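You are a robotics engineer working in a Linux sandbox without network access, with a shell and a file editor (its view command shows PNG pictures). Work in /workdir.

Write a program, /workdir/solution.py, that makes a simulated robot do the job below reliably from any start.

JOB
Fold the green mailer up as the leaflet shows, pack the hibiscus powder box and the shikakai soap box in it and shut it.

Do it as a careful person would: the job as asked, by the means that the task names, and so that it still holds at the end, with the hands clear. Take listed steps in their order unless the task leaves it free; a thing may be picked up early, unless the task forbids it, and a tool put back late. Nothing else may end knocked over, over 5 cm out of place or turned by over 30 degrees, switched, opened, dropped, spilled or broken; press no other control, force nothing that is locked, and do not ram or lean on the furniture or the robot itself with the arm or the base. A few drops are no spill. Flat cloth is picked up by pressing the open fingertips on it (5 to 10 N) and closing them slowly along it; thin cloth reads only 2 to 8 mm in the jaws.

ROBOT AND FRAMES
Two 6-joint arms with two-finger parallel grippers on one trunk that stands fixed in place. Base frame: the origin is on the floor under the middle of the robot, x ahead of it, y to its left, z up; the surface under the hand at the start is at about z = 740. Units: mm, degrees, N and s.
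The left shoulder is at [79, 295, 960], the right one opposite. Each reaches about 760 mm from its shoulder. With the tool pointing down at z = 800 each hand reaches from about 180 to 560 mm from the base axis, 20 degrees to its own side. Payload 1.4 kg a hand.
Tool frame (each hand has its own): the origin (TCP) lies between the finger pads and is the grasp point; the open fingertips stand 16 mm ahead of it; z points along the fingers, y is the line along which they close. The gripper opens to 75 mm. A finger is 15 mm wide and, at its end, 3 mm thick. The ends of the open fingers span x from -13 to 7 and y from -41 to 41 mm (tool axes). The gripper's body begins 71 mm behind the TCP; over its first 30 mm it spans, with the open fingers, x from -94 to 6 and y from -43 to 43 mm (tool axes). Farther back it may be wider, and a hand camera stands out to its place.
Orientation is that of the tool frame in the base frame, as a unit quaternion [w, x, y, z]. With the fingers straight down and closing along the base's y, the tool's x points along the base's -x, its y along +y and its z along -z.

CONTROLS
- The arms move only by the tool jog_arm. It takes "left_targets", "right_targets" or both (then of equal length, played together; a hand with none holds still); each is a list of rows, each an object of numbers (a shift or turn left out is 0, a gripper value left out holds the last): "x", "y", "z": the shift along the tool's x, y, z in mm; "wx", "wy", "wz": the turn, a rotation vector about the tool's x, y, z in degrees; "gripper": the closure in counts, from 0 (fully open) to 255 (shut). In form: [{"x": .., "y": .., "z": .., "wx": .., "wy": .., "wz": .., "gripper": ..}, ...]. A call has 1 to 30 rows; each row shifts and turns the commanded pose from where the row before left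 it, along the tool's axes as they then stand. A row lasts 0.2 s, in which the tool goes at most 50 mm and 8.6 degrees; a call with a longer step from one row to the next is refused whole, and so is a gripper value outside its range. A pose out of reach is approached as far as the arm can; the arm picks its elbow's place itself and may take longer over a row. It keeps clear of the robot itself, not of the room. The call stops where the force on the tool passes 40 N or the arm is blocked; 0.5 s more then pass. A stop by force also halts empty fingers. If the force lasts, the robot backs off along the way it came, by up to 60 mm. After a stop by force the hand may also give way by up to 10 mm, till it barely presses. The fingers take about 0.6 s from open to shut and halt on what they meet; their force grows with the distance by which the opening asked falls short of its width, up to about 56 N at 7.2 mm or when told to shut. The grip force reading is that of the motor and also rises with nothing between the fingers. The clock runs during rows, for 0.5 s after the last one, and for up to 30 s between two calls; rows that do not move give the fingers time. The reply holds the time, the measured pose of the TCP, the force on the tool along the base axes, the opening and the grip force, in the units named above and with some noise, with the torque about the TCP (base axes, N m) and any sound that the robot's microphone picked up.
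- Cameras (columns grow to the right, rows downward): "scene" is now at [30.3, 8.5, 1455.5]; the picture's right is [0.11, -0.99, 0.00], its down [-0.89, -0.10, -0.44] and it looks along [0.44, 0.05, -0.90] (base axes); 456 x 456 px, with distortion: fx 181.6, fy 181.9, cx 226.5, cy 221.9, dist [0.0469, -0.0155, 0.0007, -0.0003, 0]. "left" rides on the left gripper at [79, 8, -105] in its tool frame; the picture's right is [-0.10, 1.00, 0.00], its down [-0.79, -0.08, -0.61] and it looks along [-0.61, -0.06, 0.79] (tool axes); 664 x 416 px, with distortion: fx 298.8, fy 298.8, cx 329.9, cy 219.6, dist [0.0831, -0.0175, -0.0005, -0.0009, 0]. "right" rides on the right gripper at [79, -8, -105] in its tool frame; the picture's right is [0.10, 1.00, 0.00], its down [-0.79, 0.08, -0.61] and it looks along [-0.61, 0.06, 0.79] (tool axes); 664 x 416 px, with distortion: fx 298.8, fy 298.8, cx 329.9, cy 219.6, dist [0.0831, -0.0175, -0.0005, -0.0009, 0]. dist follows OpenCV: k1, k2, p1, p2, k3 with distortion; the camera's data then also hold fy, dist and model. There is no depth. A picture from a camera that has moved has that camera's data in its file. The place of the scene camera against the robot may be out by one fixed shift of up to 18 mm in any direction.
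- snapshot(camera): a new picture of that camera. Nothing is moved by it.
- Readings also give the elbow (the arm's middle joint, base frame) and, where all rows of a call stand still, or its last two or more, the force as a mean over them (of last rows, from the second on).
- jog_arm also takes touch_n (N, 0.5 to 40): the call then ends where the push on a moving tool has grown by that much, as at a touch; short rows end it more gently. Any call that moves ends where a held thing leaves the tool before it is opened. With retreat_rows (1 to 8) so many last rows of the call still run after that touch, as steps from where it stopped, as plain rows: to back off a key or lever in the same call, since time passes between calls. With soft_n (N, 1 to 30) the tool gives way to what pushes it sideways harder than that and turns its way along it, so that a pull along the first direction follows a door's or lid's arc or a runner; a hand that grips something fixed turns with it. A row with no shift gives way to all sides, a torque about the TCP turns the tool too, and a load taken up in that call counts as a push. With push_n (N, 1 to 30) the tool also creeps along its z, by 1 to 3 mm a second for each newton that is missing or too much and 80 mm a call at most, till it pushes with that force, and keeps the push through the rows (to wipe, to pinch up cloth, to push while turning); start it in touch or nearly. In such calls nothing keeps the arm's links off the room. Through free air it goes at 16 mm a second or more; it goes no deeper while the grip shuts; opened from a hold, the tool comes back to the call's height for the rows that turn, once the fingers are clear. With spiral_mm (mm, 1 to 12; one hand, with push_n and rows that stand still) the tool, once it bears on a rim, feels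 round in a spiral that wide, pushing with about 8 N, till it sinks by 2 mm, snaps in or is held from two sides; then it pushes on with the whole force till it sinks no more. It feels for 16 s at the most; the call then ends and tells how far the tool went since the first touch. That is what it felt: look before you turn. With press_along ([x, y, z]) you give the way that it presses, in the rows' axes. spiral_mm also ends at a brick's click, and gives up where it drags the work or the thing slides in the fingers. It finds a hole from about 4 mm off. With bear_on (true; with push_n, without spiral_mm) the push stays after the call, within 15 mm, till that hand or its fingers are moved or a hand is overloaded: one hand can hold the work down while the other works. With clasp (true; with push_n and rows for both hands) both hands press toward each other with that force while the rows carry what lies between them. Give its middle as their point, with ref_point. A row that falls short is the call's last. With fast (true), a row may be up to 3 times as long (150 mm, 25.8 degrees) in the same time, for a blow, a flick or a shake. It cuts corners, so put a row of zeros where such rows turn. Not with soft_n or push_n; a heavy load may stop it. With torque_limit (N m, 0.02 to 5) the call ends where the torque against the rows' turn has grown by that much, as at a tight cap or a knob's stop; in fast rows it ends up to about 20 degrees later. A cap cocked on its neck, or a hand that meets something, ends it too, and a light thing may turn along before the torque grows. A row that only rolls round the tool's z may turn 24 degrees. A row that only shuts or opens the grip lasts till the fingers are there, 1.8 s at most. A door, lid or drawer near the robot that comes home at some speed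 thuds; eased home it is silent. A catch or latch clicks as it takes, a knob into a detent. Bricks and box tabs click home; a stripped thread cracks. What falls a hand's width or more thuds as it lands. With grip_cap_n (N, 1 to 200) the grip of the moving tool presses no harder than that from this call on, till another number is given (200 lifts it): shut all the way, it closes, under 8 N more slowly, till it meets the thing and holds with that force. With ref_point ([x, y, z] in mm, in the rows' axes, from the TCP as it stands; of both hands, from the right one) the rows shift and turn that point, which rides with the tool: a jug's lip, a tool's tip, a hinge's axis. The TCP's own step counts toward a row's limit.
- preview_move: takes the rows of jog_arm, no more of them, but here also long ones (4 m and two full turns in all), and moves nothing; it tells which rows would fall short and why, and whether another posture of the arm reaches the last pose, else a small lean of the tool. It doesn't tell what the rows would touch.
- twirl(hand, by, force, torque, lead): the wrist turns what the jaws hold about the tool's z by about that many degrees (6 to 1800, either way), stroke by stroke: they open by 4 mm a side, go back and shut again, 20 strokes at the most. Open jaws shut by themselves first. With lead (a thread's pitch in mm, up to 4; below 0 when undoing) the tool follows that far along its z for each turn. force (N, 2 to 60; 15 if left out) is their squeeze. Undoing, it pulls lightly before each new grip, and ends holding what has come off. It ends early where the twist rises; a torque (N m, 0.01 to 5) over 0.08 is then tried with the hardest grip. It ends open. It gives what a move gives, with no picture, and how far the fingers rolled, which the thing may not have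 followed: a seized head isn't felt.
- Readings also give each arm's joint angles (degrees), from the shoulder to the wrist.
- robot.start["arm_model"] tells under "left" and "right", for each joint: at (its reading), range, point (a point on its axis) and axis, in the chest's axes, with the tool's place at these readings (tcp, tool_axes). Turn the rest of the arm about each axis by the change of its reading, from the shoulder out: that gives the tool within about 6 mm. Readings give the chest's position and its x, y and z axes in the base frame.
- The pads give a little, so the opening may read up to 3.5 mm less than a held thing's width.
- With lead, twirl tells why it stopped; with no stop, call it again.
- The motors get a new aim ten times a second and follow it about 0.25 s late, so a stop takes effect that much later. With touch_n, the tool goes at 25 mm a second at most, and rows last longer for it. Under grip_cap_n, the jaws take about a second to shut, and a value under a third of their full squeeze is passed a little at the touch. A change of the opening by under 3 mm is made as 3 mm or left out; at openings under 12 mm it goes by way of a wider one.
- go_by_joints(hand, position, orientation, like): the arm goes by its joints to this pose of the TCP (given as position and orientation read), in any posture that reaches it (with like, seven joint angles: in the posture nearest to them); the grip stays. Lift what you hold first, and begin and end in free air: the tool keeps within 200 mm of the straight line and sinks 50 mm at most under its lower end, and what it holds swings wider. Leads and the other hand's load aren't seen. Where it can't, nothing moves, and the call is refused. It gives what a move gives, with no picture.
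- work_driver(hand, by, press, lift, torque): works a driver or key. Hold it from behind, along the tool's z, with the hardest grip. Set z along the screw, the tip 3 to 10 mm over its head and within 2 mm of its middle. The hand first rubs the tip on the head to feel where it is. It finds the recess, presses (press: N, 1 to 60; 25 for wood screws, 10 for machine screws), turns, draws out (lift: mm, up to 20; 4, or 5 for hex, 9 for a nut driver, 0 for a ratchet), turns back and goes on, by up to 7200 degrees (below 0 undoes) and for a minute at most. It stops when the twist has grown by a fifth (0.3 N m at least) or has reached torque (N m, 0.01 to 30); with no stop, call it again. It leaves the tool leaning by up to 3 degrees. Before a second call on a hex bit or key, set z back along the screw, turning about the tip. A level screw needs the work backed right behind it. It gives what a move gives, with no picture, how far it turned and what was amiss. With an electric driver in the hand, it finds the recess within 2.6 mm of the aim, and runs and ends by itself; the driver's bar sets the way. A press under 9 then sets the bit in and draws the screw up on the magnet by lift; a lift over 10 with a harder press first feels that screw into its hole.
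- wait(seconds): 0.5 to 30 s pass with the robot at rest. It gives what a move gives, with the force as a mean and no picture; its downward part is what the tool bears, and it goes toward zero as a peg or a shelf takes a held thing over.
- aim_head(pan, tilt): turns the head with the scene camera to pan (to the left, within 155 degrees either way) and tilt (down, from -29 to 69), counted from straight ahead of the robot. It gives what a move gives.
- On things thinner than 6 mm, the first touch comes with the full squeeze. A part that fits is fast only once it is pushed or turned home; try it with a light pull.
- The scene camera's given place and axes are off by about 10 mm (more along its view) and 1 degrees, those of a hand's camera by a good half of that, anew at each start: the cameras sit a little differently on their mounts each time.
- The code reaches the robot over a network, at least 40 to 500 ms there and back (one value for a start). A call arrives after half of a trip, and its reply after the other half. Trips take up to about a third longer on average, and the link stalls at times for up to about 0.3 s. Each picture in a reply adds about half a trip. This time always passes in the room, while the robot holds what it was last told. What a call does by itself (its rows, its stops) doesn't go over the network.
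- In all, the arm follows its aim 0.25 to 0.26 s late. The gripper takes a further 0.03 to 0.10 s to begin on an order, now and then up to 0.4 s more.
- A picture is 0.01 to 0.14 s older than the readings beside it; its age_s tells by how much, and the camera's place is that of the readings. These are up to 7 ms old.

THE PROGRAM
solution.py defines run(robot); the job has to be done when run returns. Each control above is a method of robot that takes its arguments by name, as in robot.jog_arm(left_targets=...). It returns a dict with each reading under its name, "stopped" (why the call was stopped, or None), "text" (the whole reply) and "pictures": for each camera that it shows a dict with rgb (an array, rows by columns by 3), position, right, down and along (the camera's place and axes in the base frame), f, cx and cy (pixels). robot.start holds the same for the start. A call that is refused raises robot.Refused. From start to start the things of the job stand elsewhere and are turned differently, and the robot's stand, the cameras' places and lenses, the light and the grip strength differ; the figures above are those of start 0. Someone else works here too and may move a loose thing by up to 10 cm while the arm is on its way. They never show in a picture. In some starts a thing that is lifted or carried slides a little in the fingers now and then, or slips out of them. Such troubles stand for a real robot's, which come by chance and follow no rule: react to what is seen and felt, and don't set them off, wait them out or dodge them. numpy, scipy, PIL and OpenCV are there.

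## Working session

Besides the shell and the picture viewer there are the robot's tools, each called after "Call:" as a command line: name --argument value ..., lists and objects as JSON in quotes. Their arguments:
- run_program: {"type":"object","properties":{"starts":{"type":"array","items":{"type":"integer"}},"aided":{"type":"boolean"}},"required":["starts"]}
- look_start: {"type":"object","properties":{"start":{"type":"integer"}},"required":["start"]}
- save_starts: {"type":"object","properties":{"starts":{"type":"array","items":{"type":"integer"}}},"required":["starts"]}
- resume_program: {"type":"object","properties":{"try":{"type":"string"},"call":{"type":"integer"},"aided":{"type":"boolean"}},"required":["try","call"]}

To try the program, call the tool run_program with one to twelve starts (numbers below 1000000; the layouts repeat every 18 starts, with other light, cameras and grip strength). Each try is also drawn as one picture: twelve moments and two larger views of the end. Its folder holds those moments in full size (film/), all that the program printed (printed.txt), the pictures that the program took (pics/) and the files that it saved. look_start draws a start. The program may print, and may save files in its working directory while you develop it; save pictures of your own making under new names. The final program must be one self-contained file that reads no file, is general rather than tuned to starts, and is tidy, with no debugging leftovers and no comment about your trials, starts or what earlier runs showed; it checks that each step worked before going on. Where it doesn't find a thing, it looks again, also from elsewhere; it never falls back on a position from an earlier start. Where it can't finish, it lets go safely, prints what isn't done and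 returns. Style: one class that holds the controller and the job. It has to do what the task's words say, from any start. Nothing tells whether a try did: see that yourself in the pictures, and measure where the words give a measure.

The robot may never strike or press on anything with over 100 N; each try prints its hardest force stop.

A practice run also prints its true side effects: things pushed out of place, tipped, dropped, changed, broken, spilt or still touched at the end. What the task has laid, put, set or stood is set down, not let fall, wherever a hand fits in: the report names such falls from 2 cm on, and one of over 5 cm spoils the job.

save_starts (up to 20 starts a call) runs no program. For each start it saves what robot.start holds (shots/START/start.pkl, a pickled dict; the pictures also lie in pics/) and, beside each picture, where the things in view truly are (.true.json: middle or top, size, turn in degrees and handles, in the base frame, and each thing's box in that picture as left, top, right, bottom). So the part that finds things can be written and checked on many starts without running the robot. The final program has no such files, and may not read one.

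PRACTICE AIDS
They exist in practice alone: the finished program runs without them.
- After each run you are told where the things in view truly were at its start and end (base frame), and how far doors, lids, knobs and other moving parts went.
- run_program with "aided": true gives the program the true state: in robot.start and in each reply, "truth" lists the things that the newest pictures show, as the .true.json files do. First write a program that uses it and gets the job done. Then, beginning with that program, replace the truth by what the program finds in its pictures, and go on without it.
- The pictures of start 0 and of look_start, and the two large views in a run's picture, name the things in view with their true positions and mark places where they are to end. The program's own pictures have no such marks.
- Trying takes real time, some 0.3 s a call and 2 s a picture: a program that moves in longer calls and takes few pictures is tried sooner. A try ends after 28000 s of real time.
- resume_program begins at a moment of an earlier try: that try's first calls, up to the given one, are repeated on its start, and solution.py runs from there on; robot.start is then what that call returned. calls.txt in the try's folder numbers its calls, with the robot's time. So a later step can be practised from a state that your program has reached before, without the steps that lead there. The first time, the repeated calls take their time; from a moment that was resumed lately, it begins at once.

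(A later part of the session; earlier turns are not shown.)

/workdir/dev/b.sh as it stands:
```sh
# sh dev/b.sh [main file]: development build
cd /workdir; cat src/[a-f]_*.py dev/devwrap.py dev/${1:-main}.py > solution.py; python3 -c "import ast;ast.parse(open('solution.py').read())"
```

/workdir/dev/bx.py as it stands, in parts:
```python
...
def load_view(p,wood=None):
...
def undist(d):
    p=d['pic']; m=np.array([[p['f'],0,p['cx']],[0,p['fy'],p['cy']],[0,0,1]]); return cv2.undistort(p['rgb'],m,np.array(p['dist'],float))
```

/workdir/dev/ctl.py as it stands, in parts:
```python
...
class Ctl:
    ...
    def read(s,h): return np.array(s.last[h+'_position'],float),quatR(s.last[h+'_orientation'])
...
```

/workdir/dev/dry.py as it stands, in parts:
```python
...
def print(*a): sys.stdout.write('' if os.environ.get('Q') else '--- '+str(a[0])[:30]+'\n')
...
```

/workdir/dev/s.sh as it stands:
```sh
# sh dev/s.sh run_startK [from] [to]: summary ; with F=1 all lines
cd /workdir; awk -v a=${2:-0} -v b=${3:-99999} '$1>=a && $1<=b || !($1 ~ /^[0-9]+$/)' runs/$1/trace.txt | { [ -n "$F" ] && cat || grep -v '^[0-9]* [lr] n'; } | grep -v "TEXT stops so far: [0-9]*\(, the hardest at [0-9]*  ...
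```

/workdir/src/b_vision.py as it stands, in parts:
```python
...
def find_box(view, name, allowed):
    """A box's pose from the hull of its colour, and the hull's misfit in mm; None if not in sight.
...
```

```bash
cd /workdir && W=150 sh dev/s.sh 096_start98 293 480 | grep -vE "^[0-9]+ [lr] " | cut -c1-110; W=150 sh dev/s.sh 096_start64 551 616 | grep -vE "^[0-9]+ [lr] " | cut -c1-150
```

```text
293 LOOK 0.90 6s 322,-83,-105 mv2.7,-6.2,-0.4 f=87 b=86 beR=-9 feR=-9 beL=-9 feL=-8
293 SAVE the right ears are not in t765 real572
294 COURSE 322,-83,-105 -> 440,80,-82 cost 10 togo 78
294 > carry
307 LOOK 0.95 5s 442,79,-83 mv-2.6,-6.7,0.5 f=87 b=83 beR=-9 feR=-8 beL=-8 feL=-9
307 > park shikakai soap box
334 > slide_aside
334 COURSE 442,79,-83 -> 340,-20,-82 cost 0 togo 74
334 > carry
349 LOOK 0.96 10s 347,-20,-83 mv-3.6,-5.6,0.6 f=87 b=82 beR=-9 feR=-8 beL=-9 feL=-8
349 > recover
357 LOOK 0.95 5s 347,-19,-83 mv-2.9,-6.2,0.5 f=86 b=82 beR=-8 feR=-9 beL=-9 feL=-9
358 COURSE 347,-19,-83 -> 440,80,-82 cost 6 togo 46
358 > carry
372 LOOK 0.90 5s 437,77,-83 mv-3.4,-8.0,0.0 f=87 b=81 beR=-8 feR=-8 beL=-8 feL=-9
372 PREP right ears are 437,77,-83 1 right leeway 14 18s
372 SAVE prepared t927 real675
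373 > hold_front
385 LOOK 0.94 6s 435,78,-83 mv-1.8,-4.2,0.1 f=89 b=81 beR=-8 feR=-9 beL=-9 feL=-9
385 > push_ear back
395 > push_ear front
408 LOOK 0.94 8s 439,75,-84 mv-3.7,-7.4,0.5 f=87 b=72 beR=87 feR=96 beL=-8 feL=-9
408 SAVE the left ears are not in t1041 real759
409 COURSE 439,75,-84 -> 400,-120,-105 cost 0 togo 85
409 > park shikakai soap box
436 > slide_aside
436 COURSE 439,75,-84 -> 340,-20,-82 cost 0 togo 248
436 > carry
451 LOOK 0.91 6s 347,-20,-83 mv-3.8,-6.7,0.1 f=87 b=72 beR=86 feR=96 beL=-8 feL=-8
451 > recover
459 LOOK 0.95 4s 345,-21,-83 mv-4.2,-5.0,0.2 f=87 b=72 beR=87 feR=96 beL=-8 feL=-8
460 COURSE 345,-21,-83 -> 400,-120,-105 cost 0 togo 41
460 > carry
474 LOOK 0.94 5s 402,-118,-104 mv-2.0,-7.1,0.1 f=86 b=73 beR=87 feR=97 beL=-9 feL=-8
474 PREP left ears are  402,-118,-104 -1 left leeway 14 18s
474 SAVE prepared t1180 real842
475 > hold_front
551 LOOK 0.83 6s 484,-78,-75 mv6.9,-14.1,-0.1 f=88 b=89 oR=90 tR=82/80 iR=98 beR=90 feR=90 oL=91 tL=82 iL=98 beL=90 feL=90
551 SAVE the hibiscus powder box is not packed t1374 real1108
552 COURSE 484,-78,-75 -> 420,-20,-82 cost 0 togo 26
552 > carry
567 LOOK 0.77 5s 423,-19,-82 mv-3.7,-14.7,0.5 f=89 b=89 oR=91 tR=82/80 iR=98 beR=90 feR=90 [L]
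567 PREP hibiscus powde 423,-19,-82 1 left leeway 14 26s
567 SAVE prepared t1411 real1134
570 BOX hibi 562,319,-1 true 542,321,749,0,0
570 > pick left hibiscus powder box 562,319,-1
579 SETBACK the fingers came down on the hibiscus powder box
579 > recover
587 LOOK 0.86 5s 423,-19,-83 mv-3.8,-14.4,0.7 f=89 b=89 oR=90 tR=82/80 iR=98 beR=90 feR=90 oL=89 tL=82 iL=98 beL=90 feL=90
588 PREP hibiscus powde 423,-19,-83 1 left leeway 14 2s
588 SAVE prepared t1440 real1150
591 BOX hibi 560,263,-1 true 540,261,749,-1,0
591 > pick left hibiscus powder box 560,263,-1
616 LOOK 0.86 3s 428,-20,-82 mv-3.9,-16.2,0.9 f=88 b=89 oR=90 tR=82/80 iR=98 beR=90 feR=90 [L]
616 SAVE the shikakai soap box is not packed t1488 real1174
```

```bash
cd /workdir && cat dev/bx.py; ls runs/096_start98/v | awk '$0>="0307" && $0<="0336"' | tr '\n' ' '; grep -n "def find_box" -A62 src/b_vision.py
```

```text
exec(open('/workdir/dev/off.py').read())
def load_view(p,wood=None):
    d=pickle.load(open(p,'rb')); cam=d['cam']; pic=d['pic']; r=d['read']
    def meas(h):
        w,x,y,z=r[h+'_orientation']; return np.array(r[h+'_position'],float),Rotation.from_quat([x,y,z,w]).as_matrix()
    qs={h:inverse(h,*meas(h))[0] for h in SIDE}
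    arms=[]
    for h in SIDE:
        tcp,tool=true_pose(h,d['x'][h],qs[h]); arms.append(arm_balls(forward(h,qs[h])._replace(tcp=tcp,tool=tool),r[h+'_opening']))
    if cam=='scene':
        given=nearest_rotation(np.transpose([pic[k] for k in('right','down','along')])); axes,place=d['scene'] or (given,np.array(pic['position'],float))
    else: axes,place=camera_pose(cam,d['x'][cam],qs[cam])
    return d,make_view(pic,axes,place,arms,USUAL_WOOD if wood is None else wood)
def undist(d):
    p=d['pic']; m=np.array([[p['f'],0,p['cx']],[0,p['fy'],p['cy']],[0,0,1]]); return cv2.undistort(p['rgb'],m,np.array(p['dist'],float))
0307.pkl 0309.pkl 0312.pkl 0314.pkl 0316.pkl 0318.pkl 0320.pkl 0322.pkl 0324.pkl 0326.pkl 0328.pkl 0330.pkl 0332.pkl 0334.pkl 288:def find_box(view, name, allowed):
289-    """A box's pose from the hull of its colour, and the hull's misfit in mm; None if not in sight.
290-
291-    allowed tells of points on the table whether the box can be there.
292-    """
293-    red, yellow = over_wood(view)
294-    mask = (red > 0.13) & (yellow < -0.3 if name.startswith('hibiscus') else yellow > -0.08)
295-    mask = cv2.morphologyEx(np.uint8(mask), cv2.MORPH_CLOSE, np.ones((3, 3)))
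296-    mask = cv2.morphologyEx(mask, cv2.MORPH_OPEN, np.ones((2, 2)) if view.focal[0] < 250 else np.ones((3, 3)))
297-    directions = np.stack(cos_sin(np.arange(0, 360, 6)))
298-    fits = []
299-    for contour in cv2.findContours(mask, cv2.RETR_EXTERNAL, cv2.CHAIN_APPROX_NONE)[0]:
300-        pixels = contour[:, 0].astype(float)
301-        ray = sight_lines(view, pixels.mean(0))
302-        depth = (TABLE + 10 - view.place[2]) / min(ray[2], -0.05)
303-        middle, size = view.place + depth * ray, depth / view.focal[0]
304-        inside = cv2.fillConvexPoly(np.zeros_like(mask), cv2.convexHull(contour), 1) > 0
305-        if not (1800 < inside.sum() * size**2 < 17000 and np.percentile(red[inside], 70) > 0.19 and allowed(middle)):
306-            continue
307-        extent = (pixels @ directions).max(0)
308-
309-        def misfit(x):
310-            return ((project(view, box_corners(name, x[:3])) @ directions).max(0) + x[3] - extent) * size
311-
312-        fit = min((least_squares(misfit, np.r_[middle[:2], yaw, 0], loss='soft_l1', max_nfev=15,
313-                                 bounds=([-np.inf] * 3 + [-1.5], [np.inf] * 3 + [0.7]))
314-                   for yaw in (0, 60, 120)), key=lambda result: result.cost)
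315-        fits.append((np.sqrt(np.mean(fit.fun**2)), *fit.x[:3]))
316-    return (np.array(min(fits)[1:]), min(fits)[0]) if fits else None
317-
318-
319-def solve_arm_errors(errors, pose, sightings, fingertips):
320-    """Both arms' errors and the flat blank's pose, from its edges and the fingertips in pictures.
321-
322-    sightings: (hand, joint readings, view, edges); fingertips: (hand, view, tool point, pixel).
323-    Also gives each sighting's median misfit in pixels.
324-    """
325-    gravity = [gravity_torques(hand, q) for hand, q, _, _ in sightings]
326-
327-    def state(x):
328-        return pose + x[:3] * [20, 20, 3], {hand: ERROR_MEAN + ERROR_SPREAD * part
329-                                            for hand, part in zip(SIDE, x[3:].reshape(2, -1))}
330-
331-    def edge_misfits(x):
332-        where, arms = state(x)
333-        frames, misfits = placed_frames(where, {}), []
334-        for (hand, q, view, edges), torques in zip(sightings, gravity):
335-            axes, place = camera_pose(hand, arms[hand], q, torques)
336-            misfits.append(edge_errors(view._replace(axes=axes, place=place), frames, edges))
337-        return misfits
338-
339-    def misfits(x):
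340-        mounts = {hand: camera_mount(hand, arm) for hand, arm in state(x)[1].items()}
341-        tips = [2 * (project(view._replace(axes=mounts[hand][0], place=mounts[hand][1]), point) - pixel)
342-                for hand, view, point, pixel in fingertips]
343-        return np.concatenate([x] + tips + [e * np.sqrt(12 / len(e)) for e in edge_misfits(x)])
344-
345-    start = np.concatenate([np.zeros(3)] + [(errors[hand] - ERROR_MEAN) / ERROR_SPREAD for hand in SIDE])
346-    x = least_squares(misfits, start, loss='soft_l1', f_scale=2, max_nfev=15).x
347-    return *state(x), [np.median(abs(e)) for e in edge_misfits(x)]
348-
349-
350-# ------------------------------------------------------------------------------------- room
```

```bash
cd /workdir && cat > /tmp/z5.py <<'E'
exec(open('/workdir/dev/bx.py').read())
ims=[]
for n in '0309 0314 0318 0322 0326 0330 0334 0332'.split():
    d,v=load_view(f'/workdir/runs/096_start98/v/{n}.pkl')
    f=find_box(v,'shikakai soap box',lambda p:True)
    print(n,d['cam'],f,d['tbox'].get('shikakai soap box'))
    im=undist(d); ims.append(cv2.resize(im,(442,277)))
ims.append(ims[0]*0)
cv2.imwrite('/tmp/a.png',np.vstack([np.hstack(ims[i:i+3]) for i in (0,3,6)])[...,::-1])
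E
python3 /tmp/z5.py
```

```text
0309 left (array([562.8, 213.3,  41.8]), np.float64(4.768734860494353)) [548. 216. 749.  40.   0.]
0314 left (array([559.9, 215.3,  41. ]), np.float64(3.4962243662527532)) [548. 216. 749.  40.   0.]
0318 right (array([571.2, 228.5,  86. ]), np.float64(8.001580747172952)) [548. 216. 749.  40.   0.]
0322 right None [548. 216. 749.  40.   0.]
0326 left None [548. 216. 749.  40.   0.]
0330 left (array([579.8, 219.5, 118.4]), np.float64(13.912466469933232)) [548. 216. 749.  40.   0.]
0334 right None [548. 216. 749.  40.   0.]
0332 scene None [548. 216. 749.  40.   0.]
```

View /tmp/a.png

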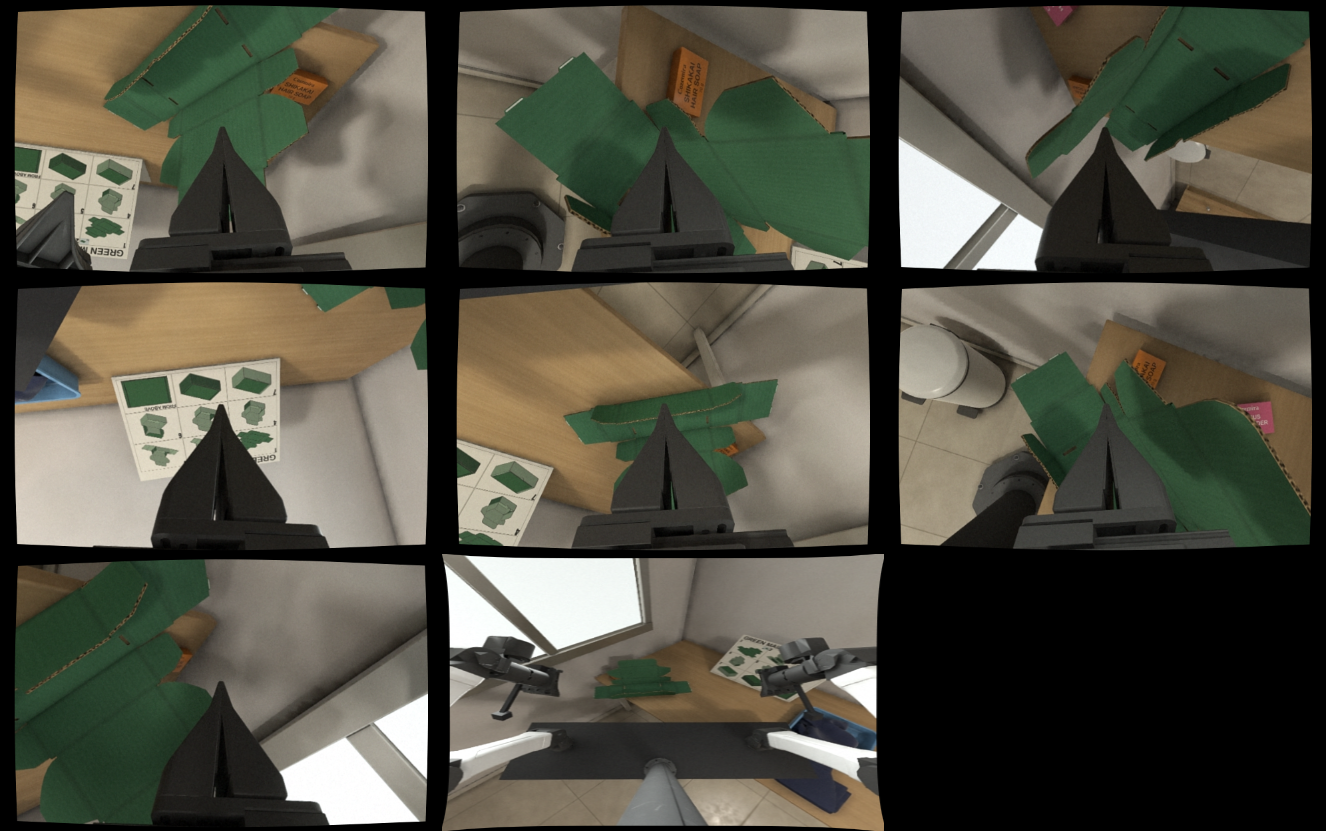

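```bash
cd /workdir && sh dev/b.sh && timeout 500 python3 dev/pl.py runs/096_start30/state_276.pkl "back wall" 2>&1 | tail -25
```

```text
put shik l 560,180,40; carry 340,-120,-98; 
  back wall is n 343,-114,-99 lee 8 in -5; carry 420,80,-82; 
  right ears are 418,87,-84 lee 9 in -27; carry 400,-120,-105; 
  left ears are  391,-118,-106 lee 14 in -32; carry 420,60,-90; 
  right side is  421,62,-90 lee 14 in -25; carry 400,-140,-90; 
  left side is n 404,-148,-90 lee 9 in -65; 
  hibiscus powde 404,-148,-90 lee 10 in -153; pull; put hibi r 380,-320,20; carry 420,-120,-98; 
  shikakai soap  418,-115,-96 lee 14 in -161; 52s
```

Call:
run_program --starts '[30,35,116,117,118,119,120,121,122,123,124,125]' --aided true

```text
start 30: the program ran to its end; ended at 2121 s after 942 calls; force stops 0; side effects: none; picture: runs/097_start30/film.png
truly, at the start (base frame, mm): green mailer middle [317.0, -98.0, 741.0], turned -108.0 degrees; hibiscus powder box middle [682.0, 15.0, 749.0], turned -136.0 degrees; green mailer inside top [321.0, -99.0, 743.0], turned -108.0 degrees; shikakai soap box middle [516.0, 36.0, 749.0], turned 60.0 degrees; green mailer right outer wall middle [279.0, -217.0, 741.0], turned to -0.0 degrees (shut 90.0, open 0.0); green mailer right wall top middle [268.0, -250.0, 741.0], turned to 0.0 degrees (shut 90.0, open 0.0); green mailer right front ear middle [199.0, -181.0, 741.0], turned to -0.0 degrees (shut 90.0, open 0.0); green mailer right back ear middle [364.0, -234.0, 741.0], turned to 0.0 degrees (shut 90.0, open 0.0); green mailer front wall middle [234.0, -71.0, 741.0], turned to 0.0 degrees (shut 90.0, open 0.0); green mailer back wall middle [401.0, -125.0, 741.0], turned to -0.0 degrees (shut 90.0, open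 0.0); green mailer right inner wall middle [257.0, -283.0, 741.0], turned to 0.0 degrees (shut 90.0, open 0.0); green mailer right lid wing middle [451.0, -252.0, 741.0], turned to 0.0 degrees (shut 90.0, open 0.0); green mailer lid middle [483.0, -152.0, 741.0], turned to -0.0 degrees (shut 90.0, open 0.0); green mailer left outer wall middle [356.0, 21.0, 741.0], turned to -0.0 degrees (shut 90.0, open 0.0); green mailer left front ear middle [270.0, 38.0, 741.0], turned to -0.0 degrees (shut 90.0, open 0.0); green mailer left back ear middle [435.0, -16.0, 741.0], turned to 0.0 degrees (shut 90.0, open 0.0)
truly, at the end (base frame, mm): green mailer right wall top middle [466.0, -149.0, 805.0], turned to 80.9 degrees (shut 90.0, open 0.0); green mailer right front ear middle [436.0, -159.0, 772.0], turned to 89.5 degrees (shut 90.0, open 0.0); green mailer front wall middle [382.0, -83.0, 773.0], turned to 89.2 degrees (shut 90.0, open 0.0); green mailer tuck flap middle [385.0, -82.0, 772.0], turned to 88.9 degrees (shut 90.0, open 0.0); green mailer right lid wing middle [464.0, -140.0, 779.0], turned to 92.8 degrees (shut 90.0, open 0.0); green mailer right inner wall middle [465.0, -145.0, 775.0], turned to 98.4 degrees (shut 90.0, open 0.0); green mailer right outer wall middle [467.0, -152.0, 773.0], turned to 89.6 degrees (shut 90.0, open 0.0); green mailer lid middle [436.0, -64.0, 802.0], turned to 90.9 degrees (shut 90.0, open 0.0); green mailer left wall top middle [405.0, 21.0, 805.0], turned to 81.4 degrees (shut 90.0, open 0.0); green mailer left outer wall middle [404.0, 24.0, 773.0], turned to 89.6 degrees (shut 90.0, open 0.0); green mailer left inner wall middle [407.0, 18.0, 775.0], turned to 97.9 degrees (shut 90.0, open 0.0); green mailer left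 lid wing middle [409.0, 13.0, 779.0], turned to 91.8 degrees (shut 90.0, open 0.0); green mailer back wall middle [488.0, -45.0, 773.0], turned to 91.2 degrees (shut 90.0, open 0.0); mailer leaflet middle [607.0, -418.0, 873.0], turned -133.0 degrees; uniform shorts middle [122.0, -619.0, 767.0], its own corners (two of the hem, then the upper outer ends) [[149.0, -641.0, 746.0], [159.0, -648.0, 753.0], [91.0, -671.0, 745.0], [43.0, -564.0, 747.0]], the middle of its top edge [8.0, -647.0, 749.0], 34% lying open
truly, parts that move: green mailer right outer wall turns from 90 (shut) to 0 (open) degrees: -0 at the start, -0.4 to 90.5 on the way, 89.6 at the end; green mailer right wall top turns from 90 (shut) to 0 (open) degrees: 0 at the start, -2.5 to 98.4 on the way, 80.9 at the end; green mailer right front ear turns from 90 (shut) to 0 (open) degrees: -0 at the start, -20.3 to 160.2 on the way, 89.5 at the end; green mailer right back ear turns from 90 (shut) to 0 (open) degrees: 0 at the start, -14.7 to 144.2 on the way, 89.5 at the end; green mailer front wall turns from 90 (shut) to 0 (open) degrees: 0 at the start, 0 to 145.3 on the way, 89.2 at the end; green mailer back wall turns from 90 (shut) to 0 (open) degrees: -0 at the start, -0.1 to 92.4 on the way, 91.2 at the end; green mailer right inner wall turns from 90 (shut) to 0 (open) degrees: 0 at the start, -0.1 to 104.7 on the way, 98.4 at the end; green mailer right lid wing turns from 90 (shut) to 0 (open) degrees: 0 at the start, 0 to 156 on the way, 92.8 at the end

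start 35: the program ran to its end; ended at 2032 s after 757 calls; force stops 0; side effects: none; picture: runs/097_start35/film.png
truly, at the start (base frame, mm): green mailer middle [475.0, -77.0, 741.0], turned 177.0 degrees; hibiscus powder box middle [591.0, 160.0, 749.0], turned 160.0 degrees; green mailer inside top [474.0, -81.0, 743.0], turned 177.0 degrees; shikakai soap box middle [363.0, 224.0, 749.0], turned 93.0 degrees; green mailer right wall top middle [315.0, -68.0, 741.0], turned to 0.0 degrees (shut 90.0, open 0.0); green mailer right outer wall middle [350.0, -70.0, 741.0], turned to -0.0 degrees (shut 90.0, open 0.0); green mailer right inner wall middle [281.0, -66.0, 741.0], turned to 0.0 degrees (shut 90.0, open 0.0); green mailer right back ear middle [355.0, -157.0, 741.0], turned to 0.0 degrees (shut 90.0, open 0.0); green mailer right front ear middle [365.0, 16.0, 741.0], turned to -0.0 degrees (shut 90.0, open 0.0); green mailer right lid wing middle [360.0, -246.0, 741.0], turned to 0.0 degrees (shut 90.0, open 0.0); green mailer back wall middle [470.0, -165.0, 741.0], turned to -0.0 degrees (shut 90.0, open 0.0); green mailer front wall middle [479.0, 11.0, 741.0], turned to 0.0 degrees (shut 90.0, open 0.0); green mailer lid middle [465.0, -251.0, 741.0], turned to -0.0 degrees (shut 90.0, open 0.0); green mailer tuck flap middle [460.0, -334.0, 741.0], turned to -0.0 degrees (shut 90.0, open 0.0); green mailer left back ear middle [585.0, -170.0, 741.0], turned to 0.0 degrees (shut 90.0, open 0.0); green mailer left outer wall middle [599.0, -84.0, 741.0], turned to -0.0 degrees (shut 90.0, open 0.0)
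truly, at the end (base frame, mm): green mailer left wall top middle [423.0, 61.0, 805.0], turned to 80.9 degrees (shut 90.0, open 0.0); green mailer right wall top middle [483.0, -109.0, 805.0], turned to 80.2 degrees (shut 90.0, open 0.0); green mailer left outer wall middle [422.0, 65.0, 773.0], turned to 89.6 degrees (shut 90.0, open 0.0); green mailer left inner wall middle [425.0, 58.0, 775.0], turned to 98.4 degrees (shut 90.0, open 0.0); green mailer front wall middle [399.0, -42.0, 773.0], turned to 89.2 degrees (shut 90.0, open 0.0); green mailer left lid wing middle [427.0, 53.0, 779.0], turned to 92.9 degrees (shut 90.0, open 0.0); green mailer tuck flap middle [402.0, -41.0, 772.0], turned to 88.4 degrees (shut 90.0, open 0.0); green mailer right lid wing middle [481.0, -100.0, 779.0], turned to 90.9 degrees (shut 90.0, open 0.0); green mailer right outer wall middle [484.0, -112.0, 773.0], turned to 89.6 degrees (shut 90.0, open 0.0); green mailer right inner wall middle [482.0, -105.0, 775.0], turned to 99.1 degrees (shut 90.0, open 0.0); green mailer lid middle [453.0, -24.0, 802.0], turned to 91.2 degrees (shut 90.0, open 0.0); folded uniform shorts middle [378.0, -617.0, 763.0], turned -90.0 degrees
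truly, parts that move: green mailer right wall top turns from 90 (shut) to 0 (open) degrees: 0 at the start, -2.8 to 91.7 on the way, 80.2 at the end; green mailer right outer wall turns from 90 (shut) to 0 (open) degrees: -0 at the start, -0.4 to 90.4 on the way, 89.6 at the end; green mailer right inner wall turns from 90 (shut) to 0 (open) degrees: 0 at the start, -0.1 to 103.7 on the way, 99.1 at the end; green mailer right back ear turns from 90 (shut) to 0 (open) degrees: 0 at the start, -16.5 to 141.7 on the way, 89.5 at the end; green mailer right front ear turns from 90 (shut) to 0 (open) degrees: -0 at the start, -20.5 to 159.4 on the way, 89.5 at the end; green mailer right lid wing turns from 90 (shut) to 0 (open) degrees: 0 at the start, -1.1 to 153.8 on the way, 90.9 at the end; green mailer back wall turns from 90 (shut) to 0 (open) degrees: -0 at the start, -0.1 to 92.4 on the way, 91.2 at the end; green mailer front wall turns from 90 (shut) to 0 (open) degrees: 0 at the start, 0 to 145.3 on the way, 89.2 at the end

start 116: the program ran to its end; ended at 2144 s after 1019 calls; force stops 1, the hardest at 40 N; side effects: none; picture: runs/097_start116/film.png
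truly, at the start (base frame, mm): green mailer middle [321.0, -131.0, 741.0], turned -169.0 degrees; hibiscus powder box middle [611.0, 100.0, 749.0], turned -8.0 degrees; green mailer inside top [321.0, -135.0, 743.0], turned -169.0 degrees; shikakai soap box middle [449.0, 91.0, 749.0], turned -59.0 degrees; green mailer front wall middle [304.0, -45.0, 741.0], turned to 0.0 degrees (shut 90.0, open 0.0); green mailer left front ear middle [417.0, -24.0, 741.0], turned to -0.0 degrees (shut 90.0, open 0.0); green mailer back wall middle [337.0, -218.0, 741.0], turned to -0.0 degrees (shut 90.0, open 0.0); green mailer right outer wall middle [198.0, -155.0, 741.0], turned to -0.0 degrees (shut 90.0, open 0.0); green mailer right back ear middle [224.0, -238.0, 741.0], turned to 0.0 degrees (shut 90.0, open 0.0); green mailer right front ear middle [191.0, -68.0, 741.0], turned to -0.0 degrees (shut 90.0, open 0.0); green mailer lid middle [354.0, -302.0, 741.0], turned to -0.0 degrees (shut 90.0, open 0.0); green mailer left outer wall middle [443.0, -107.0, 741.0], turned to -0.0 degrees (shut 90.0, open 0.0); green mailer left back ear middle [450.0, -194.0, 741.0], turned to 0.0 degrees (shut 90.0, open 0.0); green mailer right lid wing middle [251.0, -323.0, 741.0], turned to 0.0 degrees (shut 90.0, open 0.0); green mailer left wall top middle [477.0, -100.0, 741.0], turned to 0.0 degrees (shut 90.0, open 0.0); green mailer left lid wing middle [457.0, -282.0, 741.0], turned to 0.0 degrees (shut 90.0, open 0.0)
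truly, at the end (base frame, mm): green mailer left wall top middle [418.0, 61.0, 805.0], turned to 80.9 degrees (shut 90.0, open 0.0); green mailer right wall top middle [479.0, -109.0, 805.0], turned to 79.3 degrees (shut 90.0, open 0.0); green mailer left outer wall middle [417.0, 64.0, 773.0], turned to 89.6 degrees (shut 90.0, open 0.0); green mailer front wall middle [395.0, -43.0, 773.0], turned to 89.2 degrees (shut 90.0, open 0.0); green mailer left inner wall middle [419.0, 57.0, 775.0], turned to 98.4 degrees (shut 90.0, open 0.0); green mailer left lid wing middle [422.0, 52.0, 779.0], turned to 93.0 degrees (shut 90.0, open 0.0); green mailer tuck flap middle [397.0, -42.0, 772.0], turned to 88.4 degrees (shut 90.0, open 0.0); green mailer right lid wing middle [477.0, -100.0, 779.0], turned to 92.3 degrees (shut 90.0, open 0.0); green mailer right outer wall middle [480.0, -112.0, 773.0], turned to 89.7 degrees (shut 90.0, open 0.0); green mailer right inner wall middle [477.0, -105.0, 775.0], turned to 100.0 degrees (shut 90.0, open 0.0); green mailer lid middle [448.0, -24.0, 802.0], turned to 91.2 degrees (shut 90.0, open 0.0); mailer leaflet middle [541.0, -482.0, 873.0], turned -132.0 degrees; uniform shorts middle [122.0, -619.0, 767.0], its own corners (two of the hem, then the upper outer ends) [[149.0, -641.0, 746.0], [159.0, -648.0, 753.0], [91.0, -671.0, 745.0], [43.0, -564.0, 747.0]], the middle of its top edge [8.0, -647.0, 749.0], 34% lying open
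truly, parts that move: green mailer front wall turns from 90 (shut) to 0 (open) degrees: 0 at the start, 0 to 145.4 on the way, 89.2 at the end; green mailer left front ear turns from 90 (shut) to 0 (open) degrees: -0 at the start, -20.7 to 158.6 on the way, 89.5 at the end; green mailer back wall turns from 90 (shut) to 0 (open) degrees: -0 at the start, -0.2 to 92.4 on the way, 91.2 at the end; green mailer right outer wall turns from 90 (shut) to 0 (open) degrees: -0 at the start, -0.3 to 90.4 on the way, 89.7 at the end; green mailer right back ear turns from 90 (shut) to 0 (open) degrees: 0 at the start, -18.7 to 151 on the way, 89.5 at the end; green mailer right front ear turns from 90 (shut) to 0 (open) degrees: -0 at the start, -20.7 to 154.3 on the way, 89.5 at the end; green mailer lid turns from 90 (shut) to 0 (open) degrees: -0 at the start, -2.3 to 91.2 on the way, 91.2 at the end; green mailer left outer wall turns from 90 (shut) to 0 (open) degrees: -0 at the start, -0.1 to 90.4 on the way, 89.6 at the end

start 117: the program ran to its end; ended at 2066 s after 837 calls; force stops 0; side effects: none; picture: runs/097_start117/film.png
truly, at the start (base frame, mm): green mailer middle [365.0, -117.0, 741.0], turned -73.0 degrees; hibiscus powder box middle [602.0, 273.0, 749.0], turned -70.0 degrees; green mailer inside top [369.0, -116.0, 743.0], turned -73.0 degrees; shikakai soap box middle [567.0, 148.0, 749.0], turned 17.0 degrees; green mailer front wall middle [281.0, -143.0, 741.0], turned to 0.0 degrees (shut 90.0, open 0.0); green mailer left front ear middle [248.0, -33.0, 741.0], turned to -0.0 degrees (shut 90.0, open 0.0); green mailer left outer wall middle [328.0, 2.0, 741.0], turned to -0.0 degrees (shut 90.0, open 0.0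); green mailer left inner wall middle [307.0, 68.0, 741.0], turned to 0.0 degrees (shut 90.0, open 0.0); green mailer back wall middle [449.0, -91.0, 741.0], turned to -0.0 degrees (shut 90.0, open 0.0); green mailer left wall top middle [318.0, 36.0, 741.0], turned to 0.0 degrees (shut 90.0, open 0.0); green mailer left back ear middle [414.0, 18.0, 741.0], turned to 0.0 degrees (shut 90.0, open 0.0); green mailer right front ear middle [316.0, -252.0, 741.0], turned to -0.0 degrees (shut 90.0, open 0.0); green mailer right outer wall middle [402.0, -236.0, 741.0], turned to -0.0 degrees (shut 90.0, open 0.0); green mailer right back ear middle [481.0, -201.0, 741.0], turned to 0.0 degrees (shut 90.0, open 0.0); green mailer right wall top middle [412.0, -270.0, 741.0], turned to 0.0 degrees (shut 90.0, open 0.0); green mailer left lid wing middle [501.0, 35.0, 741.0], turned to 0.0 degrees (shut 90.0, open 0.0)
truly, at the end (base frame, mm): green mailer left wall top middle [485.0, 140.0, 805.0], turned to 80.9 degrees (shut 90.0, open 0.0); green mailer front wall middle [400.0, 76.0, 773.0], turned to 89.2 degrees (shut 90.0, open 0.0); green mailer tuck flap middle [403.0, 75.0, 772.0], turned to 88.4 degrees (shut 90.0, open 0.0); green mailer left lid wing middle [483.0, 131.0, 779.0], turned to 93.0 degrees (shut 90.0, open 0.0); green mailer left inner wall middle [484.0, 136.0, 775.0], turned to 98.4 degrees (shut 90.0, open 0.0); green mailer left outer wall middle [486.0, 143.0, 773.0], turned to 89.6 degrees (shut 90.0, open 0.0); green mailer right wall top middle [421.0, -29.0, 805.0], turned to 80.9 degrees (shut 90.0, open 0.0); green mailer lid middle [453.0, 55.0, 802.0], turned to 91.2 degrees (shut 90.0, open 0.0); green mailer right outer wall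 middle [420.0, -32.0, 773.0], turned to 89.6 degrees (shut 90.0, open 0.0); green mailer right inner wall middle [423.0, -25.0, 775.0], turned to 98.4 degrees (shut 90.0, open 0.0); green mailer right lid wing middle [425.0, -20.0, 779.0], turned to 93.5 degrees (shut 90.0, open 0.0); folded uniform shorts middle [378.0, -617.0, 763.0], turned -90.0 degrees; green mailer back wall middle [505.0, 36.0, 773.0], turned to 91.2 degrees (shut 90.0, open 0.0)
truly, parts that move: green mailer front wall turns from 90 (shut) to 0 (open) degrees: 0 at the start, 0 to 145.1 on the way, 89.2 at the end; green mailer left front ear turns from 90 (shut) to 0 (open) degrees: -0 at the start, -19.8 to 158.8 on the way, 89.5 at the end; green mailer left outer wall turns from 90 (shut) to 0 (open) degrees: -0 at the start, -0.8 to 90.4 on the way, 89.6 at the end; green mailer left inner wall turns from 90 (shut) to 0 (open) degrees: 0 at the start, 0 to 105.1 on the way, 98.4 at the end; green mailer back wall turns from 90 (shut) to 0 (open) degrees: -0 at the start, -0.1 to 92.4 on the way, 91.2 at the end; green mailer left wall top turns from 90 (shut) to 0 (open) degrees: 0 at the start, -2.5 to 99 on the way, 80.9 at the end; green mailer left back ear turns from 90 (shut) to 0 (open) degrees: 0 at the start, -17.5 to 148.5 on the way, 89.5 at the end; green mailer right front ear turns from 90 (shut) to 0 (open) degrees: -0 at the start, -19.8 to 159.2 on the way, 89.5 at the end

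start 118: the program ran to its end; ended at 1894 s after 743 calls; force stops 0; side effects: none; picture: runs/097_start118/film.png
truly, at the start (base frame, mm): green mailer middle [458.0, -79.0, 741.0], turned -144.0 degrees; hibiscus powder box middle [381.0, 92.0, 749.0], turned 30.0 degrees; green mailer inside top [460.0, -82.0, 743.0], turned -144.0 degrees; shikakai soap box middle [479.0, 154.0, 749.0], turned 81.0 degrees; green mailer right wall top middle [329.0, -173.0, 741.0], turned to 0.0 degrees (shut 90.0, open 0.0); green mailer right outer wall middle [357.0, -153.0, 741.0], turned to -0.0 degrees (shut 90.0, open 0.0); green mailer right inner wall middle [301.0, -193.0, 741.0], turned to 0.0 degrees (shut 90.0, open 0.0); green mailer right back ear middle [416.0, -217.0, 741.0], turned to 0.0 degrees (shut 90.0, open 0.0); green mailer right front ear middle [314.0, -77.0, 741.0], turned to -0.0 degrees (shut 90.0, open 0.0); green mailer right lid wing middle [476.0, -282.0, 741.0], turned to 0.0 degrees (shut 90.0, open 0.0); green mailer back wall middle [510.0, -150.0, 741.0], turned to -0.0 degrees (shut 90.0, open 0.0); green mailer front wall middle [406.0, -8.0, 741.0], turned to 0.0 degrees (shut 90.0, open 0.0); green mailer lid middle [561.0, -220.0, 741.0], turned to -0.0 degrees (shut 90.0, open 0.0); green mailer left front ear middle [500.0, 59.0, 741.0], turned to -0.0 degrees (shut 90.0, open 0.0); green mailer left back ear middle [602.0, -81.0, 741.0], turned to 0.0 degrees (shut 90.0, open 0.0); green mailer left outer wall middle [559.0, -5.0, 741.0], turned to -0.0 degrees (shut 90.0, open 0.0)
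truly, at the end (base frame, mm): green mailer right wall top middle [413.0, -82.0, 805.0], turned to 81.1 degrees (shut 90.0, open 0.0); green mailer right outer wall middle [412.0, -85.0, 773.0], turned to 89.6 degrees (shut 90.0, open 0.0); green mailer right inner wall middle [415.0, -79.0, 775.0], turned to 98.1 degrees (shut 90.0, open 0.0); green mailer right lid wing middle [417.0, -74.0, 779.0], turned to 91.8 degrees (shut 90.0, open 0.0); green mailer left wall top middle [475.0, 87.0, 805.0], turned to 80.3 degrees (shut 90.0, open 0.0); green mailer front wall middle [391.0, 22.0, 773.0], turned to 89.3 degrees (shut 90.0, open 0.0); green mailer tuck flap middle [394.0, 21.0, 772.0], turned to 88.3 degrees (shut 90.0, open 0.0); green mailer left outer wall middle [476.0, 90.0, 773.0], turned to 89.6 degrees (shut 90.0, open 0.0); green mailer left lid wing middle [473.0, 78.0, 779.0], turned to 93.4 degrees (shut 90.0, open 0.0); green mailer left inner wall middle [474.0, 84.0, 775.0], turned to 99.0 degrees (shut 90.0, open 0.0); green mailer lid middle [445.0, 2.0, 802.0], turned to 91.3 degrees (shut 90.0, open 0.0); folded uniform shorts middle [378.0, -617.0, 763.0], turned -90.0 degrees
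truly, parts that move: green mailer right wall top turns from 90 (shut) to 0 (open) degrees: 0 at the start, -2.4 to 95 on the way, 81.1 at the end; green mailer right outer wall turns from 90 (shut) to 0 (open) degrees: -0 at the start, -0.2 to 90.5 on the way, 89.6 at the end; green mailer right inner wall turns from 90 (shut) to 0 (open) degrees: 0 at the start, 0 to 110.4 on the way, 98.1 at the end; green mailer right back ear turns from 90 (shut) to 0 (open) degrees: 0 at the start, -12.8 to 152 on the way, 89.5 at the end; green mailer right front ear turns from 90 (shut) to 0 (open) degrees: -0 at the start, -21.6 to 155.5 on the way, 89.5 at the end; green mailer right lid wing turns from 90 (shut) to 0 (open) degrees: 0 at the start, 0 to 155.7 on the way, 91.8 at the end; green mailer back wall turns from 90 (shut) to 0 (open) degrees: -0 at the start, -0.1 to 92.4 on the way, 91.1 at the end; green mailer front wall turns from 90 (shut) to 0 (open) degrees: 0 at the start, 0 to 145.8 on the way, 89.3 at the end

start 119: the program ran to its end; ended at 2066 s after 868 calls; force stops 0; side effects: none; picture: runs/097_start119/film.png
truly, at the start (base frame, mm): green mailer middle [461.0, -266.0, 741.0], turned 95.0 degrees; hibiscus powder box middle [598.0, 135.0, 749.0], turned -169.0 degrees; green mailer inside top [457.0, -267.0, 743.0], turned 95.0 degrees; shikakai soap box middle [588.0, -36.0, 749.0], turned -136.0 degrees; uniform shorts middle [263.0, -619.0, 767.0], its own corners (two of the hem, then the upper outer ends) [[290.0, -641.0, 746.0], [301.0, -648.0, 753.0], [232.0, -671.0, 745.0], [184.0, -564.0, 747.0]], the middle of its top edge [150.0, -647.0, 749.0], 34% lying open; washing tray middle [253.0, -628.0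, 762.0], turned -135.0 degrees; green mailer left lid wing middle [295.0, -386.0, 741.0], turned to 0.0 degrees (shut 90.0, open 0.0); folded uniform shorts middle [43.0, -492.0, 763.0], turned -135.0 degrees; green mailer left back ear middle [384.0, -388.0, 741.0], turned to 0.0 degrees (shut 90.0, open 0.0); green mailer left inner wall middle [476.0, -460.0, 741.0], turned to 0.0 degrees (shut 90.0, open 0.0); green mailer left wall top middle [474.0, -426.0, 741.0], turned to 0.0 degrees (shut 90.0, open 0.0); green mailer left outer wall middle [471.0, -391.0, 741.0], turned to -0.0 degrees (shut 90.0, open 0.0); green mailer tuck flap middle [204.0, -287.0, 741.0], turned to 0.0 degrees (shut 90.0, open 0.0); green mailer lid middle [287.0, -281.0, 741.0], turned to -0.0 degrees (shut 90.0, open 0.0); green mailer back wall middle [373.0, -274.0, 741.0], turned to -0.0 degrees (shut 90.0, open 0.0); green mailer left front ear middle [556.0, -374.0, 741.0], turned to -0.0 degrees (shut 90.0, open 0.0)
truly, at the end (base frame, mm): green mailer right front ear middle [477.0, -130.0, 772.0], turned to 89.5 degrees (shut 90.0, open 0.0); folded uniform shorts middle [43.0, -492.0, 763.0], turned -135.0 degrees; green mailer left wall top middle [446.0, 50.0, 805.0], turned to 81.0 degrees (shut 90.0, open 0.0); green mailer right wall top middle [507.0, -120.0, 805.0], turned to 82.1 degrees (shut 90.0, open 0.0); green mailer front wall middle [423.0, -54.0, 773.0], turned to 89.2 degrees (shut 90.0, open 0.0); green mailer tuck flap middle [426.0, -53.0, 772.0], turned to 88.4 degrees (shut 90.0, open 0.0); folded uniform shorts middle [27.0, -489.0, 747.0], turned -136.0 degrees; green mailer left outer wall middle [445.0, 53.0, 773.0], turned to 89.6 degrees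 (shut 90.0, open 0.0); green mailer right lid wing middle [504.0, -110.0, 779.0], turned to 94.0 degrees (shut 90.0, open 0.0); green mailer right outer wall middle [508.0, -123.0, 773.0], turned to 89.6 degrees (shut 90.0, open 0.0); green mailer right inner wall middle [505.0, -116.0, 774.0], turned to 97.2 degrees (shut 90.0, open 0.0); green mailer left inner wall middle [448.0, 47.0, 775.0], turned to 98.2 degrees (shut 90.0, open 0.0); green mailer left lid wing middle [450.0, 43.0, 779.0], turned to 89.1 degrees (shut 90.0, open 0.0); green mailer lid middle [477.0, -35.0, 802.0], turned to 91.2 degrees (shut 90.0, open 0.0); uniform shorts middle [265.0, -633.0, 767.0], its own corners (two of the hem, then the upper outer ends) [[292.0, -655.0, 746.0], [302.0, -663.0, 753.0], [233.0, -684.0, 745.0], [186.0, -576.0, 747.0]], the middle of its top edge [151.0, -659.0, 749.0], 34% lying open
truly, parts that move: green mailer left lid wing turns from 90 (shut) to 0 (open) degrees: 0 at the start, 0 to 151.1 on the way, 89.1 at the end; green mailer left back ear turns from 90 (shut) to 0 (open) degrees: 0 at the start, -13.8 to 139.8 on the way, 89.5 at the end; green mailer left inner wall turns from 90 (shut) to 0 (open) degrees: 0 at the start, -0.1 to 107.5 on the way, 98.2 at the end; green mailer left wall top turns from 90 (shut) to 0 (open) degrees: 0 at the start, -2.5 to 99.3 on the way, 81 at the end; green mailer left outer wall turns from 90 (shut) to 0 (open) degrees: -0 at the start, -0.1 to 90.4 on the way, 89.6 at the end; green mailer tuck flap turns from 90 (shut) to 0 (open) degrees: 0 at the start, 0 to 125.8 on the way, 88.4 at the end; green mailer lid turns from 90 (shut) to 0 (open) degrees: -0 at the start, -1.5 to 91.2 on the way, 91.2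 at the end; green mailer back wall turns from 90 (shut) to 0 (open) degrees: -0 at the start, -0.1 to 92.4 on the way, 91.2 at the end

start 120: the program ran to its end; ended at 19 s after 10 calls; force stops 0; side effects: none; picture: runs/097_start120/film.png
truly, at the start (base frame, mm): green mailer middle [317.0, -98.0, 741.0], turned -108.0 degrees; hibiscus powder box middle [682.0, 15.0, 749.0], turned -136.0 degrees; green mailer inside top [321.0, -99.0, 743.0], turned -108.0 degrees; shikakai soap box middle [516.0, 36.0, 749.0], turned 60.0 degrees; green mailer left inner wall middle [377.0, 87.0, 741.0], turned to 0.0 degrees (shut 90.0, open 0.0); green mailer left wall top middle [367.0, 54.0, 741.0], turned to 0.0 degrees (shut 90.0, open 0.0); green mailer left front ear middle [270.0, 38.0, 741.0], turned to -0.0 degrees (shut 90.0, open 0.0); green mailer left outer wall middle [356.0, 21.0, 741.0], turned to -0.0 degrees (shut 90.0, open 0.0); green mailer right back ear middle [364.0, -234.0, 741.0], turned to 0.0 degrees (shut 90.0, open 0.0); green mailer right outer wall middle [279.0, -217.0, 741.0], turned to -0.0 degrees (shut 90.0, open 0.0); green mailer right wall top middle [268.0, -250.0, 741.0], turned to 0.0 degrees (shut 90.0, open 0.0); green mailer back wall middle [401.0, -125.0, 741.0], turned to -0.0 degrees (shut 90.0, open 0.0); green mailer right inner wall middle [257.0, -283.0, 741.0], turned to 0.0 degrees (shut 90.0, open 0.0); green mailer right lid wing middle [451.0, -252.0, 741.0], turned to 0.0 degrees (shut 90.0, open 0.0); green mailer left back ear middle [435.0, -16.0, 741.0], turned to 0.0 degrees (shut 90.0, open 0.0); green mailer right front ear middle [199.0, -181.0, 741.0], turned to -0.0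 degrees (shut 90.0, open 0.0)
truly, at the end (base frame, mm): green mailer middle [317.0, -98.0, 741.0], turned -108.0 degrees; hibiscus powder box middle [682.0, 15.0, 749.0], turned -136.0 degrees; green mailer inside top [321.0, -99.0, 743.0], turned -108.0 degrees; shikakai soap box middle [516.0, 36.0, 749.0], turned 60.0 degrees; green mailer right inner wall middle [257.0, -283.0, 741.0], turned to 0.0 degrees (shut 90.0, open 0.0); green mailer right wall top middle [268.0, -250.0, 741.0], turned to 0.0 degrees (shut 90.0, open 0.0); green mailer right outer wall middle [279.0, -217.0, 741.0], turned to -0.0 degrees (shut 90.0, open 0.0); green mailer right front ear middle [199.0, -181.0, 741.0], turned to -0.0 degrees (shut 90.0, open 0.0); green mailer right back ear middle [364.0, -234.0, 741.0], turned to 0.0 degrees (shut 90.0, open 0.0); green mailer front wall middle [234.0, -71.0, 741.0], turned to 0.0 degrees (shut 90.0, open 0.0); green mailer right lid wing middle [451.0, -252.0, 741.0], turned to 0.0 degrees (shut 90.0, open 0.0); green mailer back wall middle [401.0, -125.0, 741.0], turned to -0.0 degrees (shut 90.0, open 0.0); green mailer left inner wall middle [377.0, 87.0, 741.0], turned to 0.0 degrees (shut 90.0, open 0.0); green mailer left front ear middle [270.0, 38.0, 741.0], turned to -0.0 degrees (shut 90.0, open 0.0); green mailer left wall top middle [367.0, 54.0, 741.0], turned to 0.0 degrees (shut 90.0, open 0.0); green mailer lid middle [483.0, -152.0, 741.0], turned to -0.0 degrees (shut 90.0, open 0.0)
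truly, parts that move: green mailer left inner wall turns from 90 (shut) to 0 (open) degrees: 0 at the start, 0 to 0 on the way, 0 at the end; green mailer left wall top turns from 90 (shut) to 0 (open) degrees: 0 at the start, 0 to 0 on the way, 0 at the end; green mailer left front ear turns from 90 (shut) to 0 (open) degrees: -0 at the start, -0 to -0 on the way, -0 at the end; green mailer left outer wall turns from 90 (shut) to 0 (open) degrees: -0 at the start, -0 to -0 on the way, -0 at the end; green mailer right back ear turns from 90 (shut) to 0 (open) degrees: 0 at the start, 0 to 0 on the way, 0 at the end; green mailer right outer wall turns from 90 (shut) to 0 (open) degrees: -0 at the start, -0 to -0 on the way, -0 at the end; green mailer right wall top turns from 90 (shut) to 0 (open) degrees: 0 at the start, 0 to 0 on the way, 0 at the end; green mailer back wall turns from 90 (shut) to 0 (open) degrees: -0 at the start, -0 to -0 on the way, -0 at the end
Not finished (the flat mailer is not in sight): the front wall is not up; the lid is not lifted; the back wall is not up; the right ears are not in; the left ears are not in; the right side is not locked; the left side is not locked; the hibiscus powder box is not packed; the shikakai soap box is not packed; the right wing is not in; the left wing is not in; the lid is not shut

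start 121: the program ran to its end; ended at 2171 s after 910 calls; force stops 1, the hardest at 40 N; side effects: none; picture: runs/097_start121/film.png
truly, at the start (base frame, mm): green mailer middle [409.0, -35.0, 741.0], turned -80.0 degrees; hibiscus powder box middle [502.0, 205.0, 749.0], turned 17.0 degrees; green mailer inside top [413.0, -35.0, 743.0], turned -80.0 degrees; shikakai soap box middle [372.0, 252.0, 749.0], turned -177.0 degrees; green mailer left inner wall middle [376.0, 156.0, 741.0], turned to 0.0 degrees (shut 90.0, open 0.0); folded uniform shorts middle [378.0, -617.0, 763.0], turned -90.0 degrees; green mailer left wall top middle [382.0, 122.0, 741.0], turned to 0.0 degrees (shut 90.0, open 0.0); folded uniform shorts middle [366.0, -627.0, 747.0], turned -91.0 degrees; green mailer left outer wall middle [388.0, 88.0, 741.0], turned to -0.0 degrees (shut 90.0, open 0.0); green mailer left front ear middle [304.0, 63.0, 741.0], turned to -0.0 degrees (shut 90.0, open 0.0); green mailer left back ear middle [475.0, 93.0, 741.0], turned to 0.0 degrees (shut 90.0, open 0.0); uniform shorts middle [624.0, -551.0, 767.0], its own corners (two of the hem, then the upper outer ends) [[659.0, -548.0, 746.0], [671.0, -545.0, 753.0], [639.0, -610.0, 745.0], [529.0, -568.0, 747.0]], the middle of its top edge [564.0, -652.0, 749.0], 34% lying open; green mailer right inner wall middle [442.0, -227.0, 741.0], turned to 0.0 degrees (shut 90.0, open 0.0); washing tray middle [623.0, -565.0, 762.0], turned -90.0 degrees; green mailer left lid wing middle [563.0, 98.0, 741.0], turned to 0.0 degrees (shut 90.0, open 0.0); green mailer front wall middle [323.0, -50.0, 741.0], turned to 0.0 degrees (shut 90.0, open 0.0)
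truly, at the end (base frame, mm): green mailer middle [475.0, -41.0, 741.0], turned -69.0 degrees; green mailer right wall top middle [507.0, -125.0, 805.0], turned to 80.9 degrees (shut 90.0, open 0.0); green mailer front wall middle [422.0, -62.0, 773.0], turned to 89.2 degrees (shut 90.0, open 0.0); green mailer left wall top middle [442.0, 43.0, 805.0], turned to 80.4 degrees (shut 90.0, open 0.0); green mailer tuck flap middle [424.0, -61.0, 772.0], turned to 88.4 degrees (shut 90.0, open 0.0); green mailer right lid wing middle [505.0, -116.0, 779.0], turned to 93.2 degrees (shut 90.0, open 0.0); green mailer right outer wall middle [509.0, -128.0, 773.0], turned to 89.6 degrees (shut 90.0, open 0.0); green mailer right inner wall middle [506.0, -122.0, 775.0], turned to 98.4 degrees (shut 90.0, open 0.0); green mailer left outer wall middle [441.0, 46.0, 773.0], turned to 89.6 degrees (shut 90.0, open 0.0); green mailer lid middle [475.0, -41.0, 802.0], turned to 91.2 degrees (shut 90.0, open 0.0); green mailer left inner wall middle [444.0, 39.0, 775.0], turned to 98.9 degrees (shut 90.0, open 0.0); green mailer left lid wing middle [447.0, 34.0, 779.0], turned to 93.6 degrees (shut 90.0, open 0.0); folded uniform shorts middle [378.0, -617.0, 763.0], turned -90.0 degrees
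truly, parts that move: green mailer left inner wall turns from 90 (shut) to 0 (open) degrees: 0 at the start, -0.1 to 108.6 on the way, 98.9 at the end; green mailer left wall top turns from 90 (shut) to 0 (open) degrees: 0 at the start, -3 to 99.1 on the way, 80.4 at the end; green mailer left outer wall turns from 90 (shut) to 0 (open) degrees: -0 at the start, -1 to 90.4 on the way, 89.6 at the end; green mailer left front ear turns from 90 (shut) to 0 (open) degrees: -0 at the start, -21.1 to 160.4 on the way, 89.5 at the end; green mailer left back ear turns from 90 (shut) to 0 (open) degrees: 0 at the start, -17.2 to 148.4 on the way, 89.5 at the end; green mailer right inner wall turns from 90 (shut) to 0 (open) degrees: 0 at the start, 0 to 108.2 on the way, 98.4 at the end; green mailer left lid wing turns from 90 (shut) to 0 (open) degrees: 0 at the start, -1.7 to 156.6 on the way, 93.6 at the end; green mailer front wall turns from 90 (shut) to 0 (open) degrees: 0 at the start, 0 to 145.6 on the way, 89.2 at the end

start 122: the program ran to its end; ended at 1843 s after 781 calls; force stops 0; side effects: none; picture: runs/097_start122/film.png
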